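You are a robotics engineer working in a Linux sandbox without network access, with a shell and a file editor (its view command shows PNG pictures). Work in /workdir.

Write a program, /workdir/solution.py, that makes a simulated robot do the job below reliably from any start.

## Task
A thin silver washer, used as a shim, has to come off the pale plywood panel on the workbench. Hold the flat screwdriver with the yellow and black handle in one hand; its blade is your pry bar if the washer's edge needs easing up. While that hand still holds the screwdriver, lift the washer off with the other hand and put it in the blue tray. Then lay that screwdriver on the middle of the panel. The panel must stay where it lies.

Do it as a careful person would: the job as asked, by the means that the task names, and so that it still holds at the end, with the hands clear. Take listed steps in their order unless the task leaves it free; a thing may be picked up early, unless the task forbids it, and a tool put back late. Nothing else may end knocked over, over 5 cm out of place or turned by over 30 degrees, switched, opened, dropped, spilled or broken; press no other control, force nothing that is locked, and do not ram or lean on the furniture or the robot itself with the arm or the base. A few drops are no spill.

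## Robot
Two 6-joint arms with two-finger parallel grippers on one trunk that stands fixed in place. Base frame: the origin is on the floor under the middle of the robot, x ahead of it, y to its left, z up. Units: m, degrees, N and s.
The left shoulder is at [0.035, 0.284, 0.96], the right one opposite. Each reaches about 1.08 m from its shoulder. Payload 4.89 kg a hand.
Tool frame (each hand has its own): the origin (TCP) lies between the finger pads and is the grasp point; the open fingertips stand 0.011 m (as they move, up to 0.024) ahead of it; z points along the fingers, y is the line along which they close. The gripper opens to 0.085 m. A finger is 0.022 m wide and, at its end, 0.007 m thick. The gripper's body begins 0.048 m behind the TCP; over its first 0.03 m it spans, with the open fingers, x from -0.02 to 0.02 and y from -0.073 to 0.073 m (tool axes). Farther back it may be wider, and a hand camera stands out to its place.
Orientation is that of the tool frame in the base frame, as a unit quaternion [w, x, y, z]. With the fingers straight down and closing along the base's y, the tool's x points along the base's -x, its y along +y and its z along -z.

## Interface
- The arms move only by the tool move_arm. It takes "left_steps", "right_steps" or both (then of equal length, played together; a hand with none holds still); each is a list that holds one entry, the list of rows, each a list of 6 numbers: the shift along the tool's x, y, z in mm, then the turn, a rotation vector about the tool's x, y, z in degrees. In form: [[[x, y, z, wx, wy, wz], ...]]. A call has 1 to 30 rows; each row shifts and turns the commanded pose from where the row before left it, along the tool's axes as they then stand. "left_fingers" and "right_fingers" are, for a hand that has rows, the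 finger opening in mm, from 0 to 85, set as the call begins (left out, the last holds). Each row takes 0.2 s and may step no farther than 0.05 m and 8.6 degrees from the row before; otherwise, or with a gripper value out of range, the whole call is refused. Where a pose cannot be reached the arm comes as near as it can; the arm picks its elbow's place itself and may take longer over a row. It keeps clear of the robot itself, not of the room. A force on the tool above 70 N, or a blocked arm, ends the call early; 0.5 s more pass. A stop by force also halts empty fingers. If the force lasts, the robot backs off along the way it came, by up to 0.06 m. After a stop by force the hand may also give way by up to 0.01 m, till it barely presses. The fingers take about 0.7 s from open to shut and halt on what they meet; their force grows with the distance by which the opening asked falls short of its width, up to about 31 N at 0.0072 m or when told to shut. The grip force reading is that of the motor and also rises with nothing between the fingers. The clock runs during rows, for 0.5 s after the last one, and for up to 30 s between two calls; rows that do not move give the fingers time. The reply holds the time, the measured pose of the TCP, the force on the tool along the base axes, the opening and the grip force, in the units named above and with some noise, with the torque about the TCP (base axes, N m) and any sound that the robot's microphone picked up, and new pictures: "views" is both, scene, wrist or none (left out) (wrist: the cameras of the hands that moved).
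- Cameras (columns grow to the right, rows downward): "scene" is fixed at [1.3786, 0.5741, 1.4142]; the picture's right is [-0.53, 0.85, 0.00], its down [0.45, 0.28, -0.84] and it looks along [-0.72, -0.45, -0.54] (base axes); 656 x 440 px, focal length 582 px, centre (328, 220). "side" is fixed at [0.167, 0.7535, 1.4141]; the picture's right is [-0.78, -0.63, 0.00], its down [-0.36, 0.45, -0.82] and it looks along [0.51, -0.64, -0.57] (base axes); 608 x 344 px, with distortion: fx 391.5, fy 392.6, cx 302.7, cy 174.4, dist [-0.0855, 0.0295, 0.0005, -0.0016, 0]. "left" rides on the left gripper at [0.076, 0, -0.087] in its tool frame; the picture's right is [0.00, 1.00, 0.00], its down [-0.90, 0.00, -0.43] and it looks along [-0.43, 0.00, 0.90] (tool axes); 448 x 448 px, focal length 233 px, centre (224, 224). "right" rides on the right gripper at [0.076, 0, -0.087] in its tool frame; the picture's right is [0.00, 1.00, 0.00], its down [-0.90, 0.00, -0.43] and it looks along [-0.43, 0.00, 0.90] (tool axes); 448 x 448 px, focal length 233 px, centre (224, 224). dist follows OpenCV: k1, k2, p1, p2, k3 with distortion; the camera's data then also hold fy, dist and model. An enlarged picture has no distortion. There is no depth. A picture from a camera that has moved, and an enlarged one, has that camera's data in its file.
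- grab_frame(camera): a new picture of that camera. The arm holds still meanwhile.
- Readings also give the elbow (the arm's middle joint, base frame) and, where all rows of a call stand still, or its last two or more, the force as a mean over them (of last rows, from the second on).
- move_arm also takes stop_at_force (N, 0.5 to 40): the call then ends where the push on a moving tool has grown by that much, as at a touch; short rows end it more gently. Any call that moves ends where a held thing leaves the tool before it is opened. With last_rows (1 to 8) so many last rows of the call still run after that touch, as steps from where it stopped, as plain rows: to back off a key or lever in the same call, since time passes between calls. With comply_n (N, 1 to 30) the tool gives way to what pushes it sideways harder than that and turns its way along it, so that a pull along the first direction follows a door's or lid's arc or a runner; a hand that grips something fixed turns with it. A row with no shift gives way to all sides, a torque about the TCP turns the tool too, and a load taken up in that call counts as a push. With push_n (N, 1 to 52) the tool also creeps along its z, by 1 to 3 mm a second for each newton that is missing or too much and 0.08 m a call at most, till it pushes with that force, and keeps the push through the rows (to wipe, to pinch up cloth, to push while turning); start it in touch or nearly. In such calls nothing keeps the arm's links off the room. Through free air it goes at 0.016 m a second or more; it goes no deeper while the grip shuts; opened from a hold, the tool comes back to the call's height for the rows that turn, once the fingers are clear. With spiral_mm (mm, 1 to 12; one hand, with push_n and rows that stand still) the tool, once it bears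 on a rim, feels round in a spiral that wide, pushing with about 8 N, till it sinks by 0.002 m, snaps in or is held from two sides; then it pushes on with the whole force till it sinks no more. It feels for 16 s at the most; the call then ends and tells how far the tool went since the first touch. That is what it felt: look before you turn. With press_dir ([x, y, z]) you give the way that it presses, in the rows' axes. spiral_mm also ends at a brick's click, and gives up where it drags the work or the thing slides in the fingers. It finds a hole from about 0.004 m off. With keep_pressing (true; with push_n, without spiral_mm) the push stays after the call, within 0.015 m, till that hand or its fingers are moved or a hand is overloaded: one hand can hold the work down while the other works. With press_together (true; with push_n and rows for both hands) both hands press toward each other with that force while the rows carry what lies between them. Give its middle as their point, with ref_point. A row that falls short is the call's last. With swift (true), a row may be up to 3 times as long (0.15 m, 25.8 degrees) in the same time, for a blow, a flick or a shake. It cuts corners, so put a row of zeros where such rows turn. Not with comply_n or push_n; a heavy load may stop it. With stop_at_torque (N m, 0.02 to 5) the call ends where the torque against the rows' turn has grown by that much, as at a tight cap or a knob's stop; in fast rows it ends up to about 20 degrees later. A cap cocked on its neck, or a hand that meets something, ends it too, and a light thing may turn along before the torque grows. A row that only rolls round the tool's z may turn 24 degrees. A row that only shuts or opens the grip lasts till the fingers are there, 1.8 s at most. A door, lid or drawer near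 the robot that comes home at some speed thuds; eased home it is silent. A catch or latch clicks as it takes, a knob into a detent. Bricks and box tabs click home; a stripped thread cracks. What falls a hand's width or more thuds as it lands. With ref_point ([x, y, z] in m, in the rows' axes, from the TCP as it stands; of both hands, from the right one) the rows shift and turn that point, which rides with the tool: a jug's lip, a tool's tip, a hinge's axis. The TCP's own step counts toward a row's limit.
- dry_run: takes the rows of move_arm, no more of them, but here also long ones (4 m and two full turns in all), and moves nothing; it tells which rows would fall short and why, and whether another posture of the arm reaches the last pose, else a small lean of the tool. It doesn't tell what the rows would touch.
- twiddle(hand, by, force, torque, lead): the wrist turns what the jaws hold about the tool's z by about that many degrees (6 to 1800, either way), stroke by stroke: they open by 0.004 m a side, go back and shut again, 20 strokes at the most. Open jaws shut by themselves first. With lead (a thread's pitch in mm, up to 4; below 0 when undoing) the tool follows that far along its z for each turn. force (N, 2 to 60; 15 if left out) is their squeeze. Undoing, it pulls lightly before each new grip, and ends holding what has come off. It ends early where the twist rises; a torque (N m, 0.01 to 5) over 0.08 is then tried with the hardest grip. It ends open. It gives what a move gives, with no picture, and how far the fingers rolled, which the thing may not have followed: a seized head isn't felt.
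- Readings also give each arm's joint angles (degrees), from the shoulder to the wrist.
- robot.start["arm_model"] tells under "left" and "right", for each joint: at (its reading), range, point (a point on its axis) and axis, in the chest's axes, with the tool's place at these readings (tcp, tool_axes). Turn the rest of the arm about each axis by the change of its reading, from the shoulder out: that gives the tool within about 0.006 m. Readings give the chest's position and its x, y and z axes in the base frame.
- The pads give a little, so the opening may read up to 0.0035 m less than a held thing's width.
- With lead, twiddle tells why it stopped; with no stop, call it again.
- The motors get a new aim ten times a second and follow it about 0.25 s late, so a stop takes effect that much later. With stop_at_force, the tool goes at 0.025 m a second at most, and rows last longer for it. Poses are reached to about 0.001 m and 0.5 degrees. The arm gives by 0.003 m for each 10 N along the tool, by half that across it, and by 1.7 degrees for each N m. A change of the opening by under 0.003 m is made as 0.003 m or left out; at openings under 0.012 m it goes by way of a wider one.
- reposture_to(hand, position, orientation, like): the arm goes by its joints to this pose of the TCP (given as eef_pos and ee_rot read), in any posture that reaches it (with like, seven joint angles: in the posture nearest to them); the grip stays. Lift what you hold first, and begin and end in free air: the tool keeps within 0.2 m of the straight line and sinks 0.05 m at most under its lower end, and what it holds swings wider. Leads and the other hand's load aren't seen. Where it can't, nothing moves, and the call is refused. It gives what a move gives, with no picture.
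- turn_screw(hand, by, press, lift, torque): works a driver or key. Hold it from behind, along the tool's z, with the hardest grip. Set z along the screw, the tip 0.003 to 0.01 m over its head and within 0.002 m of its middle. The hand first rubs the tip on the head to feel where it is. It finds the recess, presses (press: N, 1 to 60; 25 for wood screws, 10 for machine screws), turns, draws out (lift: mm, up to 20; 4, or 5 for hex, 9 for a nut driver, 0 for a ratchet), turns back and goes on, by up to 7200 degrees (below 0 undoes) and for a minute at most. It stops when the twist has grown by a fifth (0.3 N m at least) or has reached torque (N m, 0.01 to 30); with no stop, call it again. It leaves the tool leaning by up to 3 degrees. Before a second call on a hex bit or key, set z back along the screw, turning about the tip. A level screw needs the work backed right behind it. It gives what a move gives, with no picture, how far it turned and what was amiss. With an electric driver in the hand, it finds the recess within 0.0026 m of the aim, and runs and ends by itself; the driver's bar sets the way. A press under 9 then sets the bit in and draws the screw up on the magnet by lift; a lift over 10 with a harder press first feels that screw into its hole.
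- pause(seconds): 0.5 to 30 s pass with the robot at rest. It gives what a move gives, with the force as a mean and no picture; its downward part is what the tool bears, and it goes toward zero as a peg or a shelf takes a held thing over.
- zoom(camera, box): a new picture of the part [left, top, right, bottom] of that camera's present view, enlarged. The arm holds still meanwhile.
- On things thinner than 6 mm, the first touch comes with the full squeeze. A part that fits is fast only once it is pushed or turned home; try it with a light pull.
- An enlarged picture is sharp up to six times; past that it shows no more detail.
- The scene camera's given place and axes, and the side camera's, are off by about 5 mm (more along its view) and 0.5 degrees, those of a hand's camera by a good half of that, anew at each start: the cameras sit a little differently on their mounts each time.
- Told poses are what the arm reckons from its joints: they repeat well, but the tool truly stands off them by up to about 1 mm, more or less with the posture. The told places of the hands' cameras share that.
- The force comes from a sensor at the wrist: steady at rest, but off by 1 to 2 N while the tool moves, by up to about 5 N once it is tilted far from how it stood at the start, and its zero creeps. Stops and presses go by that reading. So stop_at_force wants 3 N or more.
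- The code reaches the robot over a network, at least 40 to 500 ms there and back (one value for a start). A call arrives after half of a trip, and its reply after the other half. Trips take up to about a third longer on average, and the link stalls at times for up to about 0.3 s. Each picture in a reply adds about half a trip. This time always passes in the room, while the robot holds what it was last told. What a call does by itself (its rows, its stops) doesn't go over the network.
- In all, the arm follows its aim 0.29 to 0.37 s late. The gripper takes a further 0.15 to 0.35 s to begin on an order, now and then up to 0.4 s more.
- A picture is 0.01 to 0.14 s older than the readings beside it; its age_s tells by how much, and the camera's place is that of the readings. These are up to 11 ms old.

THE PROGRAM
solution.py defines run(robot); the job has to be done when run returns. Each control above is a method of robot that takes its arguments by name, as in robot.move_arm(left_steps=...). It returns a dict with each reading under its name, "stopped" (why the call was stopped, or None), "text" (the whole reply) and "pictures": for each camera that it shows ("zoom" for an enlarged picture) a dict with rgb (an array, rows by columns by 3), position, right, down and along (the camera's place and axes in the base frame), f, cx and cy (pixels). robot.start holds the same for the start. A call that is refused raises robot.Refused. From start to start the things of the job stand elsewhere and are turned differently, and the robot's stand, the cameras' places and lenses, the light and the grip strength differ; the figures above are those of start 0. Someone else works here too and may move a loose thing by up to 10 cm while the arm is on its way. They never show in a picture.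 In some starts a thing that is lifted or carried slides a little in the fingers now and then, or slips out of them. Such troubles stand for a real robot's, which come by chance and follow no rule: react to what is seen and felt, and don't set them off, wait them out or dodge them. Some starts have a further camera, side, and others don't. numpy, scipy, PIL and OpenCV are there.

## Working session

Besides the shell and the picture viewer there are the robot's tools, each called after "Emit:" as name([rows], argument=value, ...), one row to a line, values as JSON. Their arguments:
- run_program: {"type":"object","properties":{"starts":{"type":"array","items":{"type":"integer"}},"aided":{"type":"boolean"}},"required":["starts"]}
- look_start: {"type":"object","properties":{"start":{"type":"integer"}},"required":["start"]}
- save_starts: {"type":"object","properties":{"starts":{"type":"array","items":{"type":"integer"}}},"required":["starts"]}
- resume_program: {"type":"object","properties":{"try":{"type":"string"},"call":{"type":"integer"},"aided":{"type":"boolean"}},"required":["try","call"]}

Start 0 reads:
time: 0.0
left_eef_pos: [0.6382, 0.1784, 1.0741]
left_ee_rot: [0.0, 0.0, 1.0, 0.0]
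left_ft_force: [0.0, 0.0, 0.0]
left_moment: [0.0, 0.0, 0.0]
left_grip_width: 0.0853
left_gripper_force: 0.2
left_joint angles: [10.3, 16.9, 0.0, 80.5, 97.5, 90.0, 10.3]
left_elbow: [0.18, 0.3909, 1.3671]
right_eef_pos: [0.5341, -0.3287, 1.0415]
right_ee_rot: [0.0, 0.0, 1.0, 0.0]
right_ft_force: [0.0, 0.0, 0.0]
right_moment: [0.0, 0.0, 0.0]
right_grip_width: 0.0853
right_gripper_force: 0.1
right_joint angles: [-5.2, -2.0, 0.0, 107.0, 104.9, 90.0, -5.2]
right_elbow: [0.046, -0.412, 1.385]
chest position: [0.0, -0.0, 0.96]
chest axes: [[1.0, 0.0, 0.0], [0.0, 1.0, 0.0], [0.0, 0.0, 1.0]]
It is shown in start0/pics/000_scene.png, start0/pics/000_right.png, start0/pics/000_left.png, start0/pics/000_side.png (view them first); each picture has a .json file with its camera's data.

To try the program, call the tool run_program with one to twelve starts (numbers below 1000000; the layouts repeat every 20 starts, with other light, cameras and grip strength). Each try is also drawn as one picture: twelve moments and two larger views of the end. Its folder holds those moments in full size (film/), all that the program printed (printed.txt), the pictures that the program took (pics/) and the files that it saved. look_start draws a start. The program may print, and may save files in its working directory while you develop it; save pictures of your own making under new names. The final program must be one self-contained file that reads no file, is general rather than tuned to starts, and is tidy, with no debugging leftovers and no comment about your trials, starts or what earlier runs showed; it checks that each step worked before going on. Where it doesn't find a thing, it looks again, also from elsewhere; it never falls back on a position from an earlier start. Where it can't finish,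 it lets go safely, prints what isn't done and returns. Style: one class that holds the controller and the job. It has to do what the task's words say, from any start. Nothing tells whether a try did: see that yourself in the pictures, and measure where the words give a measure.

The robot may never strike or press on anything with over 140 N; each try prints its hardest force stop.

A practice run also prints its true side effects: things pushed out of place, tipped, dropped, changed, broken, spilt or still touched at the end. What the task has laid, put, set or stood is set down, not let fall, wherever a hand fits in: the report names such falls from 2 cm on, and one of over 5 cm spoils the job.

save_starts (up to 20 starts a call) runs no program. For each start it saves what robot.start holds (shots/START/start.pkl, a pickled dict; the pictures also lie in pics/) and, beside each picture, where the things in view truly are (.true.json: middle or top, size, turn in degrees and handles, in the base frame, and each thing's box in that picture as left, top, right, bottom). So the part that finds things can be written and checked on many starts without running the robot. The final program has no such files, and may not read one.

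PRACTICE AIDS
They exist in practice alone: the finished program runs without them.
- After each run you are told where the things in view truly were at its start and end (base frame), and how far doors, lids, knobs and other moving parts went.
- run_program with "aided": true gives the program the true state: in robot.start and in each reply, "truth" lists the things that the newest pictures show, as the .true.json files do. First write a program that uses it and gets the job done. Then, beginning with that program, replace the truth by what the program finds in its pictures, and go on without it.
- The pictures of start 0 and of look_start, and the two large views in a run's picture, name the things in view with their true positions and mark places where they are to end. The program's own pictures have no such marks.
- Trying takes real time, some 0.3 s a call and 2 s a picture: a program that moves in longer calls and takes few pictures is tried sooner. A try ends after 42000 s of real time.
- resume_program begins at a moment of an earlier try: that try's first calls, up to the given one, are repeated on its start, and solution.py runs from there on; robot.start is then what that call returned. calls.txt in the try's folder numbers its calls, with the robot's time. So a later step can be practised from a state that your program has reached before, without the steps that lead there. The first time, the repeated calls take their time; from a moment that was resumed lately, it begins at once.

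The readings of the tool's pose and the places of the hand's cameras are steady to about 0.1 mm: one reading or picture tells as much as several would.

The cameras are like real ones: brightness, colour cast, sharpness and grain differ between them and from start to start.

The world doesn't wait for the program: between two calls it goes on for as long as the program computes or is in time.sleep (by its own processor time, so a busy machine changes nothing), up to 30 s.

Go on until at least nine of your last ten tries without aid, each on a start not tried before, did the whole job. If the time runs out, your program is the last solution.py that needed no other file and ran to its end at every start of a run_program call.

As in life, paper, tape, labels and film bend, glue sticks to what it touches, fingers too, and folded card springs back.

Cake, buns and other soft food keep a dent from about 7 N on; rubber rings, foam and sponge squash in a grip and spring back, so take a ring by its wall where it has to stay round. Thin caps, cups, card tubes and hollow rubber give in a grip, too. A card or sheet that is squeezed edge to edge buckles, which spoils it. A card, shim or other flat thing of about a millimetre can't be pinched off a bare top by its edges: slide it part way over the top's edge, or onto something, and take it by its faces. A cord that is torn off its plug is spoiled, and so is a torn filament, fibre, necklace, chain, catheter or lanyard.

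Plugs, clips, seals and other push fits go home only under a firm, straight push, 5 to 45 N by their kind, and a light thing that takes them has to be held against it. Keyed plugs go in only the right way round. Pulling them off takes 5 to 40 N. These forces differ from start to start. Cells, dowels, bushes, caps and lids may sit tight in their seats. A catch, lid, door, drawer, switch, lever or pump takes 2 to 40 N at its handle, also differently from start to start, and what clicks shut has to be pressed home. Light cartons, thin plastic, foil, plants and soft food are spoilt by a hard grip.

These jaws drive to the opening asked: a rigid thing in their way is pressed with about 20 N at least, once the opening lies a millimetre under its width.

```bash
cd /workdir; ls -laR . | head -50; cat start0/pics/*.json; nproc; python3 -V
```

```text
.:
total 16
drwxr-xr-x  4 agent agent 4096 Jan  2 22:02 .
drwxr-xr-x 22 root  root  4096 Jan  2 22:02 ..
drwxr-xr-x  2 agent agent 4096 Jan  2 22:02 pics
drwxr-xr-x  3 agent agent 4096 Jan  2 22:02 start0

./pics:
total 8
drwxr-xr-x 2 agent agent 4096 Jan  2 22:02 .
drwxr-xr-x 4 agent agent 4096 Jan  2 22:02 ..

./start0:
total 12
drwxr-xr-x 3 agent agent 4096 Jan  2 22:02 .
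drwxr-xr-x 4 agent agent 4096 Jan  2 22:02 ..
drwxr-xr-x 2 agent agent 4096 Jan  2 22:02 pics

./start0/pics:
total 1332
drwxr-xr-x 2 agent agent   4096 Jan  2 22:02 .
drwxr-xr-x 3 agent agent   4096 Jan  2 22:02 ..
-rw-r--r-- 1 agent agent    195 Jan  1  1970 000_left.json
-rw-r--r-- 1 agent agent 286046 Jan  1  1970 000_left.png
-rw-r--r-- 1 agent agent    196 Jan  1  1970 000_right.json
-rw-r--r-- 1 agent agent 323951 Jan  1  1970 000_right.png
-rw-r--r-- 1 agent agent    195 Jan  1  1970 000_scene.json
-rw-r--r-- 1 agent agent 415618 Jan  1  1970 000_scene.png
-rw-r--r-- 1 agent agent    277 Jan  1  1970 000_side.json
-rw-r--r-- 1 agent agent 306336 Jan  1  1970 000_side.png
{"position": [0.5611, 0.1789, 1.1604], "right": [-0.0007, 1.0, 0.0008], "down": [0.9027, 0.0004, 0.4303], "along": [0.4303, 0.0011, -0.9027], "f": 233.1, "cx": 224.0, "cy": 224.0, "age_s": 0.046}{"position": [0.4578, -0.3298, 1.1279], "right": [-0.0022, 1.0, 0.0007], "down": [0.9029, 0.0018, 0.4298], "along": [0.4298, 0.0016, -0.9029], "f": 233.1, "cx": 224.0, "cy": 224.0, "age_s": 0.028}{"position": [1.3786, 0.5741, 1.4142], "right": [-0.5305, 0.8477, 0.0], "down": [0.454, 0.2841, -0.8445], "along": [-0.7159, -0.448, -0.5355], "f": 582.4, "cx": 328.0, "cy": 220.0, "age_s": 0.05}{"position": [0.167, 0.7535, 1.4141], "right": [-0.7791, -0.6269, 0.0], "down": [-0.3601, 0.4475, -0.8186], "along": [0.5132, -0.6377, -0.5744], "f": 391.5, "cx": 302.7, "cy": 174.4, "fy": 392.6, "dist": [-0.0855, 0.0295, 0.0005, -0.0016, 0], "model": "radial", "age_s": 0.092}2
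Python 3.13.15
```

View /workdir/start0/pics/000_scene.png

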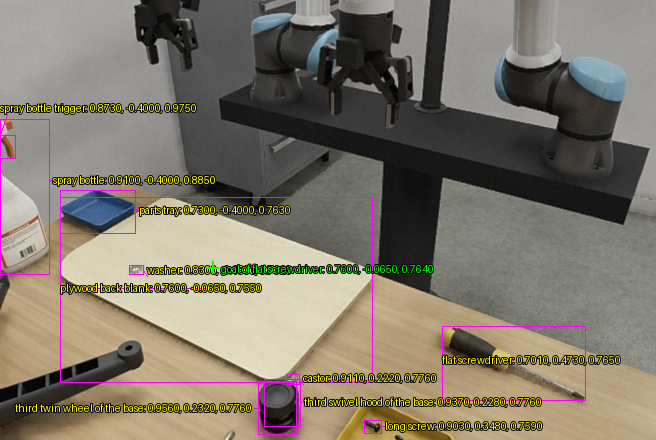

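View /workdir/start0/pics/000_right.png

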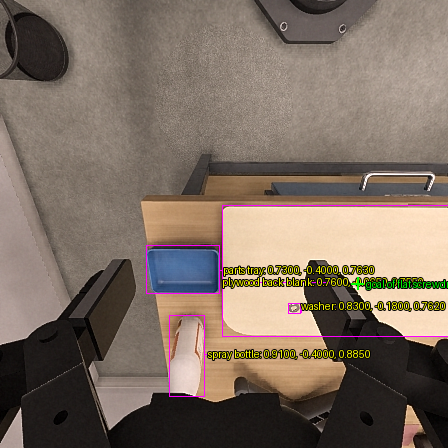

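View /workdir/start0/pics/000_left.png

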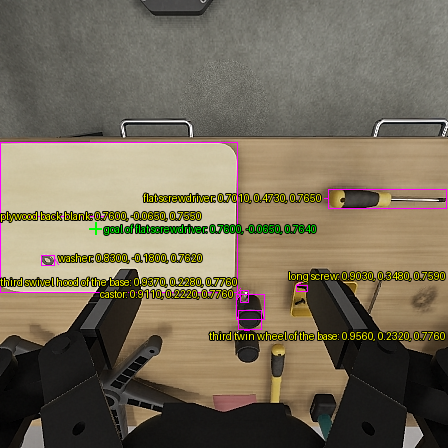

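View /workdir/start0/pics/000_side.png

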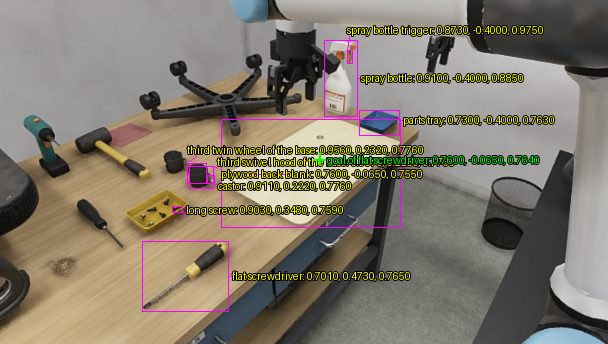

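Emit:
save_starts(starts=[0,1,2,3,4,5,6,7,8,9,10,11,12,13,14,15,16,17,18,19])

```text
shots/0: start.pkl, pics/000_scene.true.json, pics/000_right.true.json, pics/000_left.true.json, pics/000_side.true.json
shots/1: start.pkl, pics/000_scene.true.json, pics/000_right.true.json, pics/000_left.true.json, pics/000_side.true.json
shots/2: start.pkl, pics/000_scene.true.json, pics/000_right.true.json, pics/000_left.true.json, pics/000_side.true.json
shots/3: start.pkl, pics/000_scene.true.json, pics/000_right.true.json, pics/000_left.true.json, pics/000_side.true.json
shots/4: start.pkl, pics/000_scene.true.json, pics/000_right.true.json, pics/000_left.true.json, pics/000_side.true.json
shots/5: start.pkl, pics/000_scene.true.json, pics/000_right.true.json, pics/000_left.true.json, pics/000_side.true.json
shots/6: start.pkl, pics/000_scene.true.json, pics/000_right.true.json, pics/000_left.true.json, pics/000_side.true.json
shots/7: start.pkl, pics/000_scene.true.json, pics/000_right.true.json, pics/000_left.true.json, pics/000_side.true.json
shots/8: start.pkl, pics/000_scene.true.json, pics/000_right.true.json, pics/000_left.true.json, pics/000_side.true.json
shots/9: start.pkl, pics/000_scene.true.json, pics/000_right.true.json, pics/000_left.true.json, pics/000_side.true.json
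shots/10: start.pkl, pics/000_scene.true.json, pics/000_right.true.json, pics/000_left.true.json, pics/000_side.true.json
shots/11: start.pkl, pics/000_scene.true.json, pics/000_right.true.json, pics/000_left.true.json, pics/000_side.true.json
shots/12: start.pkl, pics/000_scene.true.json, pics/000_right.true.json, pics/000_left.true.json, pics/000_side.true.json
shots/13: start.pkl, pics/000_scene.true.json, pics/000_right.true.json, pics/000_left.true.json, pics/000_side.true.json
shots/14: start.pkl, pics/000_scene.true.json, pics/000_right.true.json, pics/000_left.true.json, pics/000_side.true.json
shots/15: start.pkl, pics/000_scene.true.json, pics/000_right.true.json, pics/000_left.true.json, pics/000_side.true.json
shots/16: start.pkl, pics/000_scene.true.json, pics/000_right.true.json, pics/000_left.true.json, pics/000_side.true.json
shots/17: start.pkl, pics/000_scene.true.json, pics/000_right.true.json, pics/000_left.true.json, pics/000_side.true.json
shots/18: start.pkl, pics/000_scene.true.json, pics/000_right.true.json, pics/000_left.true.json, pics/000_side.true.json
shots/19: start.pkl, pics/000_scene.true.json, pics/000_right.true.json, pics/000_left.true.json, pics/000_side.true.json
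```

```bash
cd /workdir; ls shots/0 shots/0/pics; cat shots/0/pics/000_scene.true.json; echo; python3 -c "
import pickle
s=pickle.load(open('shots/0/start.pkl','rb'))
for k,v in s.items():
    if k=='pictures':
        for c,p in v.items(): print(c,{a:(b if a!='rgb' else b.shape) for a,b in p.items()})
    else: print(k,repr(v))
"
```

```text
shots/0:
pics
start.pkl

shots/0/pics:
000_left.json
000_left.png
000_left.true.json
000_right.json
000_right.png
000_right.true.json
000_scene.json
000_scene.png
000_scene.true.json
000_side.json
000_side.png
000_side.true.json
{"time_s": 0.0, "things": [{"name": "flat screwdriver", "centre": [0.701, 0.473, 0.765], "size": [0.214, 0.034, 0.031], "yaw": 88.0, "tilt": 0, "foot_top_z": [0.75, 0.781], "handles": [[0.699, 0.413, 0.765]], "box": [442, 326, 585, 400]}, {"name": "washer", "centre": [0.83, -0.18, 0.762], "size": [0.024, 0.024, 0.003], "yaw": 85.0, "tilt": 0, "foot_top_z": [0.761, 0.764], "box": [129, 265, 143, 274]}, {"name": "parts tray", "centre": [0.73, -0.4, 0.763], "size": [0.13, 0.1, 0.026], "yaw": 90.0, "tilt": 0, "foot_top_z": [0.75, 0.776], "box": [60, 190, 135, 233]}, {"name": "plywood back blank", "centre": [0.76, -0.065, 0.755], "size": [0.31, 0.011, 0.53], "yaw": 0.0, "tilt": 90, "foot_top_z": [0.75, 0.761], "box": [60, 197, 372, 382]}, {"name": "spray bottle trigger", "centre": [0.873, -0.4, 0.975], "handles": [[0.866, -0.4, 0.97]], "moves": "turns", "axis": [0.0, -1.0, 0.0], "pivot": [0.877, -0.4, 0.998], "now": -0.0, "shut_open": [0.0, 20.0], "box": [0, 135, 15, 158]}, {"name": "castor", "centre": [0.911, 0.222, 0.776], "size": [0.018, 0.018, 0.024], "yaw": 80.0, "tilt": 90, "foot_top_z": [0.767, 0.785], "box": [287, 374, 299, 384]}, {"name": "third swivel hood of the base", "centre": [0.937, 0.228, 0.776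], "moves": "turns", "axis": [0.98, -0.17, 0.0], "pivot": [0.92, 0.22, 0.776], "now": -0.0, "shut_open": [0.0, 360.0], "box": [264, 379, 300, 426]}, {"name": "spray bottle", "centre": [0.91, -0.4, 0.885], "size": [0.111, 0.058, 0.27], "yaw": 0.0, "tilt": 0, "foot_top_z": [0.75, 1.02], "box": [0, 119, 49, 274]}, {"name": "third twin wheel of the base", "centre": [0.956, 0.232, 0.776], "moves": "turns", "axis": [0.0, 0.0, 1.0], "pivot": [0.956, 0.232, 0.776], "now": 0.0, "shut_open": [0.0, 360.0], "box": [258, 381, 296, 434]}, {"name": "long screw", "centre": [0.903, 0.348, 0.759], "size": [0.013, 0.013, 0.024], "yaw": 27.0, "tilt": 80, "foot_top_z": [0.749, 0.769], "box": [364, 420, 381, 433]}]}
stopped None
text 'time: 0.0\nleft_eef_pos: [0.6382, 0.1784, 1.0741]\nleft_ee_rot: [0.0, 0.0, 1.0, 0.0]\nleft_ft_force: [0.0, 0.0, 0.0]\nleft_moment: [0.0, 0.0, 0.0]\nleft_grip_width: 0.0853\nleft_gripper_force: 0.2\nleft_joint angles: [10.3, 16.9, 0.0, 80.5, 97.5, 90.0, 10.3]\nleft_elbow: [0.18, 0.3909, 1.3671]\nright_eef_pos: [0.5341, -0.3287, 1.0415]\nright_ee_rot: [0.0, 0.0, 1.0, 0.0]\nright_ft_force: [0.0, 0.0, 0.0]\nright_moment: [0.0, 0.0, 0.0]\nright_grip_width: 0.0853\nright_gripper_force: 0.1\nright_joint angles: [-5.2, -2.0, 0.0, 107.0, 104.9, 90.0, -5.2]\nright_elbow: [0.046, -0.412, 1.385]\nchest position: [0.0, -0.0, 0.96]\nchest axes: [[1.0, 0.0, 0.0], [0.0, 1.0, 0.0], [0.0, 0.0, 1.0]]'
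time 0.0
left_eef_pos [0.6382, 0.1784, 1.0741]
left_ee_rot [0.0, 0.0, 1.0, 0.0]
left_ft_force [0.0, 0.0, 0.0]
left_moment [0.0, 0.0, 0.0]
left_grip_width 0.0853
left_gripper_force 0.2
left_joint angles [10.3, 16.9, 0.0, 80.5, 97.5, 90.0, 10.3]
left_elbow [0.18, 0.3909, 1.3671]
right_eef_pos [0.5341, -0.3287, 1.0415]
right_ee_rot [0.0, 0.0, 1.0, 0.0]
right_ft_force [0.0, 0.0, 0.0]
right_moment [0.0, 0.0, 0.0]
right_grip_width 0.0853
right_gripper_force 0.1
right_joint angles [-5.2, -2.0, 0.0, 107.0, 104.9, 90.0, -5.2]
right_elbow [0.046, -0.412, 1.385]
chest position [0.0, -0.0, 0.96]
chest axes [[1.0, 0.0, 0.0], [0.0, 1.0, 0.0], [0.0, 0.0, 1.0]]
scene {'position': array([1.3786, 0.5741, 1.4142]), 'right': array([-0.5305,  0.8477,  0.    ]), 'down': array([ 0.454 ,  0.2841, -0.8445]), 'along': array([-0.7159, -0.448 , -0.5355]), 'f': 582.4, 'cx': 328.0, 'cy': 220.0, 'age_s': 0.05, 'rgb': (440, 656, 3)}
right {'position': array([ 0.4578, -0.3298,  1.1279]), 'right': array([-2.2e-03,  1.0e+00,  7.0e-04]), 'down': array([0.9029, 0.0018, 0.4298]), 'along': array([ 0.4298,  0.0016, -0.9029]), 'f': 233.1, 'cx': 224.0, 'cy': 224.0, 'age_s': 0.028, 'rgb': (448, 448, 3)}
left {'position': array([0.5611, 0.1789, 1.1604]), 'right': array([-7.e-04,  1.e+00,  8.e-04]), 'down': array([9.027e-01, 4.000e-04, 4.303e-01]), 'along': array([ 0.4303,  0.0011, -0.9027]), 'f': 233.1, 'cx': 224.0, 'cy': 224.0, 'age_s': 0.046, 'rgb': (448, 448, 3)}
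side {'position': array([0.167 , 0.7535, 1.4141]), 'right': array([-0.7791, -0.6269,  0.    ]), 'down': array([-0.3601,  0.4475, -0.8186]), 'along': array([ 0.5132, -0.6377, -0.5744]), 'f': 391.5, 'cx': 302.7, 'cy': 174.4, 'fy': 392.6, 'dist': array([-0.0855,  0.0295,  0.0005, -0.0016,  0.    ]), 'model': 'radial', 'age_s': 0.092, 'rgb': (344, 608, 3)}
arm_model {'left': {'at': [10.33, 16.9, 0.0, 80.55, 97.45, 90.01, 10.29], 'range': [[-170.0, 170.0], [-95.0, 112.0], [0.0, 0.0], [2.0, 164.0], [-66.0, 273.0], [-170.0, 170.0], [-175.0, 175.0]], 'point': [[0.06, 0.42, 0.0], [0.0353, 0.2842, 0.0], [0.0353, 0.2842, 0.0], [0.1803, 0.391, 0.4067], [0.5627, 0.3213, 0.3559], [0.5399, 0.1963, 0.3559], [0.6383, 0.1784, 0.2559]], 'axis': [[0.0, 0.0, -1.0], [0.1793, 0.9838, 0.0], [0.0, 0.0, 0.0], [0.1793, 0.9838, 0.0], [-0.1793, -0.9838, 0.0], [0.9838, -0.1793, 0.0002], [-0.0002, -0.0001, 1.0]], 'slides': [False, False, False, False, False, False, False], 'tcp': [0.6383, 0.1784, 0.1138], 'tool_axes': [[-1.0, 0.0007, -0.0002], [0.0007, 1.0, 0.0001], [0.0002, 0.0001, -1.0]]}, 'right': {'at': [-5.21, -2.01, 0.0, 106.96, 104.93, 90.02, -5.25], 'range': [[-170.0, 170.0], [-95.0, 112.0], [0.0, 0.0], [2.0, 164.0], [-66.0, 273.0], [-170.0, 170.0], [-175.0, 175.0]], 'point': [[0.06, -0.42, 0.0], [0.0725, -0.2826, 0.0], [0.0725, -0.2826, 0.0], [0.0458, -0.4117, 0.4247], [0.423, -0.4461, 0.3236], [0.4345, -0.3196, 0.3236], [0.5341, -0.3287, 0.2236]], 'axis': [[0.0, 0.0, 1.0], [0.0909, 0.9959, 0.0], [0.0, 0.0, 0.0], [0.0909, 0.9959, 0.0], [-0.0909, -0.9959, 0.0], [-0.9959, 0.0909, 0.0002], [-0.0003, -0.0003, -1.0]], 'slides': [False, False, False, False, False, False, False], 'tcp': [0.534, -0.3288, 0.0816], 'tool_axes': [[-1.0, -0.0006, 0.0003], [-0.0006, 1.0, -0.0003], [-0.0003, -0.0003, -1.0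]]}}
```

```bash
cd /workdir; cat > tl.py <<'E'
import json,glob,pickle,sys
for s in sorted(int(p.split('/')[1]) for p in glob.glob('shots/*')):
    T={}
    for f in glob.glob(f'shots/{s}/pics/*.true.json'):
        for t in json.load(open(f))['things']: T[t['name']]=t
    st=pickle.load(open(f'shots/{s}/start.pkl','rb'))
    print(s, list(st['pictures']), st['left_eef_pos'], st['right_eef_pos'], st['chest position'])
    for n,t in T.items():
        if 'size' in t: print('    ',n,t['centre'],t['size'],t['yaw'],t['tilt'],t['foot_top_z'],t.get('handles',''))
E
python3 tl.py
```

```text
0 ['scene', 'right', 'left', 'side'] [0.6382, 0.1784, 1.0741] [0.5341, -0.3287, 1.0415] [0.0, -0.0, 0.96]
     flat screwdriver [0.701, 0.473, 0.765] [0.214, 0.034, 0.031] 88.0 0 [0.75, 0.781] [[0.699, 0.413, 0.765]]
     washer [0.83, -0.18, 0.762] [0.024, 0.024, 0.003] 85.0 0 [0.761, 0.764] 
     parts tray [0.73, -0.4, 0.763] [0.13, 0.1, 0.026] 90.0 0 [0.75, 0.776] 
     plywood back blank [0.76, -0.065, 0.755] [0.31, 0.011, 0.53] 0.0 90 [0.75, 0.761] 
     castor [0.911, 0.222, 0.776] [0.018, 0.018, 0.024] 80.0 90 [0.767, 0.785] 
     spray bottle [0.91, -0.4, 0.885] [0.111, 0.058, 0.27] 0.0 0 [0.75, 1.02] 
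     long screw [0.903, 0.348, 0.759] [0.013, 0.013, 0.024] 27.0 80 [0.749, 0.769] 
1 ['scene', 'right', 'left', 'side'] [0.5328, 0.1768, 1.0929] [0.6493, -0.3376, 1.0436] [0.0001, 0.0001, 0.9598]
     flat screwdriver [0.76, 0.482, 0.765] [0.214, 0.034, 0.031] -14.0 0 [0.75, 0.781] [[0.702, 0.497, 0.765]]
     washer [0.863, -0.201, 0.762] [0.024, 0.024, 0.003] -138.0 0 [0.761, 0.764] 
     parts tray [0.814, -0.366, 0.763] [0.13, 0.1, 0.026] 161.0 0 [0.75, 0.776] 
     plywood back blank [0.81, -0.015, 0.755] [0.31, 0.011, 0.53] 0.0 90 [0.75, 0.761] 
     spray bottle [0.96, -0.35, 0.885] [0.111, 0.058, 0.27] 0.0 0 [0.75, 1.02] 
2 ['scene', 'right', 'left', 'side'] [0.5461, 0.2313, 1.0118] [0.5955, -0.2552, 1.0938] [-0.0001, -0.0002, 0.9598]
     flat screwdriver [0.682, 0.373, 0.765] [0.214, 0.034, 0.031] 101.0 0 [0.75, 0.781] [[0.694, 0.314, 0.765]]
     washer [0.721, -0.077, 0.762] [0.024, 0.024, 0.003] -113.0 0 [0.761, 0.764] 
     parts tray [0.686, -0.37, 0.763] [0.13, 0.1, 0.026] -12.0 0 [0.75, 0.776] 
     plywood back blank [0.76, -0.015, 0.755] [0.31, 0.011, 0.53] 0.0 90 [0.75, 0.761] 
     spray bottle [0.91, -0.35, 0.885] [0.111, 0.058, 0.27] 0.0 0 [0.75, 1.02] 
     castor [0.911, 0.272, 0.776] [0.018, 0.018, 0.024] 80.0 90 [0.767, 0.785] 
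3 ['scene', 'right', 'left', 'side'] [0.6033, 0.2378, 1.0544] [0.6272, -0.2173, 1.0727] [0.0, 0.0, 0.9603]
     flat screwdriver [0.71, 0.436, 0.765] [0.214, 0.034, 0.031] 125.0 0 [0.75, 0.781] [[0.744, 0.386, 0.765]]
     washer [0.621, -0.046, 0.762] [0.024, 0.024, 0.003] 117.0 0 [0.761, 0.764] 
     parts tray [0.702, -0.362, 0.763] [0.13, 0.1, 0.026] -176.0 0 [0.75, 0.776] 
     plywood back blank [0.71, -0.015, 0.755] [0.31, 0.011, 0.53] 0.0 90 [0.75, 0.761] 
     spray bottle [0.86, -0.35, 0.885] [0.111, 0.058, 0.27] 0.0 0 [0.75, 1.02] 
     castor [0.861, 0.272, 0.776] [0.018, 0.018, 0.024] 80.0 90 [0.767, 0.785] 
     long screw [0.897, 0.398, 0.759] [0.013, 0.013, 0.024] 74.0 80 [0.749, 0.769] 
4 ['scene', 'right', 'left', 'side'] [0.6167, 0.3683, 0.9905] [0.585, -0.1401, 1.0762] [0.0, 0.0, 0.96]
     flat screwdriver [0.679, 0.454, 0.765] [0.214, 0.034, 0.031] -104.0 0 [0.75, 0.781] [[0.693, 0.513, 0.765]]
     washer [0.764, 0.13, 0.762] [0.024, 0.024, 0.003] -7.0 0 [0.761, 0.764] 
     parts tray [0.925, 0.44, 0.763] [0.13, 0.1, 0.026] 90.0 0 [0.75, 0.776] 
     plywood back blank [0.76, -0.015, 0.755] [0.31, 0.011, 0.53] 0.0 90 [0.75, 0.761] 
     long screw [0.95, 0.444, 0.759] [0.013, 0.013, 0.024] 168.0 80 [0.749, 0.769] 
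     castor [0.911, 0.272, 0.776] [0.018, 0.018, 0.024] 80.0 90 [0.767, 0.785] 
     short screw [0.939, 0.477, 0.759] [0.013, 0.013, 0.018] -3.0 75 [0.749, 0.769] 
5 ['scene', 'right', 'left', 'side'] [0.5847, 0.2606, 1.0761] [0.5642, -0.3001, 1.0346] [-0.0001, -0.0002, 0.9599]
     flat screwdriver [0.718, 0.477, 0.765] [0.214, 0.034, 0.031] 21.0 0 [0.75, 0.781] [[0.662, 0.456, 0.765]]
     washer [0.722, -0.212, 0.762] [0.024, 0.024, 0.003] -137.0 0 [0.761, 0.764] 
     parts tray [0.73, -0.35, 0.763] [0.13, 0.1, 0.026] 90.0 0 [0.75, 0.776] 
     plywood back blank [0.76, -0.015, 0.755] [0.31, 0.011, 0.53] 0.0 90 [0.75, 0.761] 
     spray bottle [0.91, -0.35, 0.885] [0.111, 0.058, 0.27] 0.0 0 [0.75, 1.02] 
     castor [0.911, 0.272, 0.776] [0.018, 0.018, 0.024] 80.0 90 [0.767, 0.785] 
6 ['scene', 'right', 'left', 'side'] [0.5358, 0.2988, 1.0723] [0.5384, -0.1569, 1.0806] [-0.0001, 0.0, 0.9599]
     flat screwdriver [0.753, 0.465, 0.765] [0.214, 0.034, 0.031] -98.0 0 [0.75, 0.781] [[0.761, 0.525, 0.765]]
     washer [0.733, 0.009, 0.762] [0.024, 0.024, 0.003] -117.0 0 [0.761, 0.764] 
     parts tray [0.78, -0.3, 0.763] [0.13, 0.1, 0.026] 90.0 0 [0.75, 0.776] 
     plywood back blank [0.81, 0.035, 0.755] [0.31, 0.011, 0.53] 0.0 90 [0.75, 0.761] 
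7 ['scene', 'right', 'left', 'side'] [0.5864, 0.2323, 1.0875] [0.5182, -0.2138, 1.0159] [-0.0, -0.0, 0.96]
     flat screwdriver [0.739, 0.423, 0.765] [0.214, 0.034, 0.031] 35.0 0 [0.75, 0.781] [[0.69, 0.389, 0.765]]
     washer [0.852, -0.054, 0.762] [0.024, 0.024, 0.003] 83.0 0 [0.761, 0.764] 
     parts tray [0.78, -0.3, 0.763] [0.13, 0.1, 0.026] 90.0 0 [0.75, 0.776] 
     plywood back blank [0.81, 0.035, 0.755] [0.31, 0.011, 0.53] 0.0 90 [0.75, 0.761] 
8 ['scene', 'right', 'left', 'side'] [0.5462, 0.1267, 1.0379] [0.5991, -0.349, 1.0042] [0.0001, -0.0, 0.96]
     flat screwdriver [0.719, 0.395, 0.765] [0.214, 0.034, 0.031] 60.0 0 [0.75, 0.781] [[0.689, 0.343, 0.765]]
     washer [0.665, -0.143, 0.762] [0.024, 0.024, 0.003] -24.0 0 [0.761, 0.764] 
     parts tray [0.607, -0.406, 0.763] [0.13, 0.1, 0.026] -10.0 0 [0.75, 0.776] 
     plywood back blank [0.71, -0.065, 0.755] [0.31, 0.011, 0.53] 0.0 90 [0.75, 0.761] 
     spray bottle [0.86, -0.4, 0.885] [0.111, 0.058, 0.27] 0.0 0 [0.75, 1.02] 
     castor [0.861, 0.222, 0.776] [0.018, 0.018, 0.024] 80.0 90 [0.767, 0.785] 
9 ['scene', 'right', 'left', 'side'] [0.6283, 0.3147, 1.0144] [0.6065, -0.1473, 1.0592] [0.0, 0.0, 0.96]
     flat screwdriver [0.8, 0.608, 0.765] [0.214, 0.034, 0.031] -104.0 0 [0.75, 0.781] [[0.815, 0.666, 0.765]]
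     washer [0.73, -0.107, 0.762] [0.024, 0.024, 0.003] 136.0 0 [0.761, 0.764] 
     parts tray [0.925, 0.49, 0.763] [0.13, 0.1, 0.026] 90.0 0 [0.75, 0.776] 
     plywood back blank [0.76, 0.035, 0.755] [0.31, 0.011, 0.53] 0.0 90 [0.75, 0.761] 
     castor [0.911, 0.322, 0.776] [0.018, 0.018, 0.024] 80.0 90 [0.767, 0.785] 
     long screw [0.95, 0.494, 0.759] [0.013, 0.013, 0.024] 168.0 80 [0.749, 0.769] 
     spray bottle [0.91, -0.3, 0.885] [0.111, 0.058, 0.27] 0.0 0 [0.75, 1.02] 
     short screw [0.905, 0.53, 0.759] [0.013, 0.013, 0.018] -50.0 75 [0.749, 0.769] 
10 ['scene', 'right', 'left', 'side'] [0.6813, 0.303, 1.0516] [0.6798, -0.2941, 0.9947] [0.0, 0.0, 0.9599]
     flat screwdriver [0.8, 0.455, 0.765] [0.214, 0.034, 0.031] -64.0 0 [0.75, 0.781] [[0.773, 0.509, 0.765]]
     washer [0.753, -0.145, 0.762] [0.024, 0.024, 0.003] 140.0 0 [0.761, 0.764] 
     parts tray [0.975, 0.39, 0.763] [0.13, 0.1, 0.026] 90.0 0 [0.75, 0.776] 
     plywood back blank [0.81, -0.065, 0.755] [0.31, 0.011, 0.53] 0.0 90 [0.75, 0.761] 
     spray bottle [0.96, -0.4, 0.885] [0.111, 0.058, 0.27] 0.0 0 [0.75, 1.02] 
     castor [0.961, 0.222, 0.776] [0.018, 0.018, 0.024] 80.0 90 [0.767, 0.785] 
     long screw [1.0, 0.394, 0.759] [0.013, 0.013, 0.024] 168.0 80 [0.749, 0.769] 
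     short screw [0.989, 0.427, 0.759] [0.013, 0.013, 0.018] -3.0 75 [0.749, 0.769] 
11 ['scene', 'right', 'left', 'side'] [0.5392, 0.1542, 1.0308] [0.6387, -0.2988, 1.0216] [-0.0001, -0.0, 0.9601]
     flat screwdriver [0.745, 0.35, 0.765] [0.214, 0.034, 0.031] 1.0 0 [0.75, 0.781] [[0.685, 0.349, 0.765]]
     washer [0.798, -0.029, 0.762] [0.024, 0.024, 0.003] -127.0 0 [0.761, 0.764] 
     parts tray [0.725, -0.416, 0.763] [0.13, 0.1, 0.026] 156.0 0 [0.75, 0.776] 
     plywood back blank [0.76, -0.065, 0.755] [0.31, 0.011, 0.53] 0.0 90 [0.75, 0.761] 
     spray bottle [0.91, -0.4, 0.885] [0.111, 0.058, 0.27] 0.0 0 [0.75, 1.02] 
12 ['scene', 'right', 'left', 'side'] [0.6316, 0.3782, 1.0004] [0.5397, -0.1509, 1.0681] [0.0, 0.0001, 0.9601]
     flat screwdriver [0.685, 0.538, 0.765] [0.214, 0.034, 0.031] -130.0 0 [0.75, 0.781] [[0.724, 0.584, 0.765]]
     washer [0.834, -0.148, 0.762] [0.024, 0.024, 0.003] -17.0 0 [0.761, 0.764] 
     parts tray [0.925, 0.49, 0.763] [0.13, 0.1, 0.026] 90.0 0 [0.75, 0.776] 
     plywood back blank [0.76, 0.035, 0.755] [0.31, 0.011, 0.53] 0.0 90 [0.75, 0.761] 
     castor [0.911, 0.322, 0.776] [0.018, 0.018, 0.024] 80.0 90 [0.767, 0.785] 
     long screw [0.95, 0.494, 0.759] [0.013, 0.013, 0.024] 168.0 80 [0.749, 0.769] 
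     short screw [0.939, 0.527, 0.759] [0.013, 0.013, 0.018] -3.0 75 [0.749, 0.769] 
13 ['scene', 'right', 'left', 'side'] [0.6427, 0.2133, 1.0748] [0.6542, -0.3098, 1.0195] [0.0001, 0.0, 0.9601]
     flat screwdriver [0.61, 0.329, 0.765] [0.214, 0.034, 0.031] -56.0 0 [0.75, 0.781] [[0.577, 0.379, 0.765]]
     washer [0.607, -0.064, 0.762] [0.024, 0.024, 0.003] 25.0 0 [0.761, 0.764] 
     parts tray [0.875, 0.39, 0.763] [0.13, 0.1, 0.026] 90.0 0 [0.75, 0.776] 
     plywood back blank [0.71, -0.065, 0.755] [0.31, 0.011, 0.53] 0.0 90 [0.75, 0.761] 
     spray bottle [0.86, -0.4, 0.885] [0.111, 0.058, 0.27] 0.0 0 [0.75, 1.02] 
     castor [0.861, 0.222, 0.776] [0.018, 0.018, 0.024] 80.0 90 [0.767, 0.785] 
     long screw [0.9, 0.394, 0.759] [0.013, 0.013, 0.024] 168.0 80 [0.749, 0.769] 
     short screw [0.855, 0.43, 0.759] [0.013, 0.013, 0.018] -50.0 75 [0.749, 0.769] 
14 ['scene', 'right', 'left', 'side'] [0.5463, 0.1264, 1.0793] [0.684, -0.3639, 1.0051] [0.0, -0.0001, 0.96]
     flat screwdriver [0.655, 0.463, 0.765] [0.214, 0.034, 0.031] -106.0 0 [0.75, 0.781] [[0.672, 0.521, 0.765]]
     washer [0.592, -0.242, 0.762] [0.024, 0.024, 0.003] -128.0 0 [0.761, 0.764] 
     parts tray [0.609, -0.417, 0.763] [0.13, 0.1, 0.026] 173.0 0 [0.75, 0.776] 
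     plywood back blank [0.71, -0.065, 0.755] [0.31, 0.011, 0.53] 0.0 90 [0.75, 0.761] 
     spray bottle [0.86, -0.4, 0.885] [0.111, 0.058, 0.27] 0.0 0 [0.75, 1.02] 
     castor [0.861, 0.222, 0.776] [0.018, 0.018, 0.024] 80.0 90 [0.767, 0.785] 
15 ['scene', 'right', 'left', 'side'] [0.5797, 0.2302, 0.9999] [0.4952, -0.2612, 1.053] [0.0, 0.0, 0.96]
     flat screwdriver [0.688, 0.464, 0.765] [0.214, 0.034, 0.031] -42.0 0 [0.75, 0.781] [[0.643, 0.504, 0.765]]
     washer [0.718, -0.097, 0.762] [0.024, 0.024, 0.003] -146.0 0 [0.761, 0.764] 
     parts tray [0.73, -0.35, 0.763] [0.13, 0.1, 0.026] 90.0 0 [0.75, 0.776] 
     plywood back blank [0.76, -0.015, 0.755] [0.31, 0.011, 0.53] 0.0 90 [0.75, 0.761] 
     castor [0.911, 0.272, 0.776] [0.018, 0.018, 0.024] 80.0 90 [0.767, 0.785] 
     long screw [0.903, 0.398, 0.759] [0.013, 0.013, 0.024] 27.0 80 [0.749, 0.769] 
16 ['scene', 'right', 'left', 'side'] [0.5269, 0.1902, 1.0862] [0.5333, -0.1727, 1.0404] [0.0001, -0.0001, 0.9599]
     flat screwdriver [0.765, 0.48, 0.765] [0.214, 0.034, 0.031] -86.0 0 [0.75, 0.781] [[0.761, 0.54, 0.765]]
     washer [0.709, -0.005, 0.762] [0.024, 0.024, 0.003] 129.0 0 [0.761, 0.764] 
     parts tray [0.68, -0.35, 0.763] [0.13, 0.1, 0.026] 90.0 0 [0.75, 0.776] 
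     plywood back blank [0.71, -0.015, 0.755] [0.31, 0.011, 0.53] 0.0 90 [0.75, 0.761] 
     spray bottle [0.86, -0.35, 0.885] [0.111, 0.058, 0.27] 0.0 0 [0.75, 1.02] 
17 ['scene', 'right', 'left', 'side'] [0.5223, 0.2031, 1.0617] [0.6058, -0.2093, 1.0436] [-0.0001, 0.0001, 0.96]
     flat screwdriver [0.704, 0.513, 0.765] [0.214, 0.034, 0.031] 18.0 0 [0.75, 0.781] [[0.647, 0.495, 0.765]]
     washer [0.638, -0.171, 0.762] [0.024, 0.024, 0.003] -31.0 0 [0.761, 0.764] 
     parts tray [0.73, -0.35, 0.763] [0.13, 0.1, 0.026] 90.0 0 [0.75, 0.776] 
     plywood back blank [0.76, -0.015, 0.755] [0.31, 0.011, 0.53] 0.0 90 [0.75, 0.761] 
     spray bottle [0.91, -0.35, 0.885] [0.111, 0.058, 0.27] 0.0 0 [0.75, 1.02] 
18 ['scene', 'right', 'left', 'side'] [0.6792, 0.1961, 1.0325] [0.6862, -0.4235, 1.0112] [0.0001, -0.0001, 0.9598]
     flat screwdriver [0.704, 0.477, 0.765] [0.214, 0.034, 0.031] -67.0 0 [0.75, 0.781] [[0.68, 0.532, 0.765]]
     washer [0.732, -0.237, 0.762] [0.024, 0.024, 0.003] -8.0 0 [0.761, 0.764] 
     parts tray [0.925, 0.39, 0.763] [0.13, 0.1, 0.026] 90.0 0 [0.75, 0.776] 
     plywood back blank [0.76, -0.065, 0.755] [0.31, 0.011, 0.53] 0.0 90 [0.75, 0.761] 
     spray bottle [0.91, -0.4, 0.885] [0.111, 0.058, 0.27] 0.0 0 [0.75, 1.02] 
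     castor [1.031, 0.208, 0.776] [0.018, 0.018, 0.024] 100.0 90 [0.767, 0.785] 
     long screw [0.95, 0.394, 0.759] [0.013, 0.013, 0.024] 168.0 80 [0.749, 0.769] 
     short screw [0.905, 0.43, 0.759] [0.013, 0.013, 0.018] -50.0 75 [0.749, 0.769] 
19 ['scene', 'right', 'left', 'side'] [0.5559, 0.3079, 1.0003] [0.6056, -0.2703, 1.067] [-0.0, -0.0, 0.96]
     flat screwdriver [0.78, 0.597, 0.765] [0.214, 0.034, 0.031] -146.0 0 [0.75, 0.781] [[0.83, 0.631, 0.765]]
     washer [0.853, -0.019, 0.762] [0.024, 0.024, 0.003] -103.0 0 [0.761, 0.764] 
     parts tray [0.756, -0.364, 0.763] [0.13, 0.1, 0.026] -160.0 0 [0.75, 0.776] 
     plywood back blank [0.81, -0.015, 0.755] [0.31, 0.011, 0.53] 0.0 90 [0.75, 0.761] 
     spray bottle [0.96, -0.35, 0.885] [0.111, 0.058, 0.27] 0.0 0 [0.75, 1.02] 
```

```bash
cd /workdir; cat > mont.py <<'E'
import sys,cv2,numpy as np
def mont(files,out,cols,w=None):
    ims=[cv2.imread(f) if isinstance(f,str) else f for f in files]
    if w: ims=[cv2.resize(i,(w,int(i.shape[0]*w/i.shape[1])),interpolation=cv2.INTER_AREA if w<i.shape[1] else cv2.INTER_CUBIC) for i in ims]
    H=max(i.shape[0] for i in ims);W=max(i.shape[1] for i in ims)
    rows=(len(ims)+cols-1)//cols
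    M=np.zeros((rows*H,cols*W,3),np.uint8)
    for k,i in enumerate(ims):
        M[k//cols*H:k//cols*H+i.shape[0],k%cols*W:k%cols*W+i.shape[1]]=i
    cv2.imwrite(out,M)
if __name__=='__main__':
    mont(sys.argv[4:],sys.argv[1],int(sys.argv[2]),int(sys.argv[3]) or None)
E
mkdir -p v; python3 mont.py v/a.png 3 0 shots/{0..8}/pics/000_scene.png;python3 mont.py v/b.png 3 0 shots/{9..19}/pics/000_scene.png
```

```text
(no output)
```

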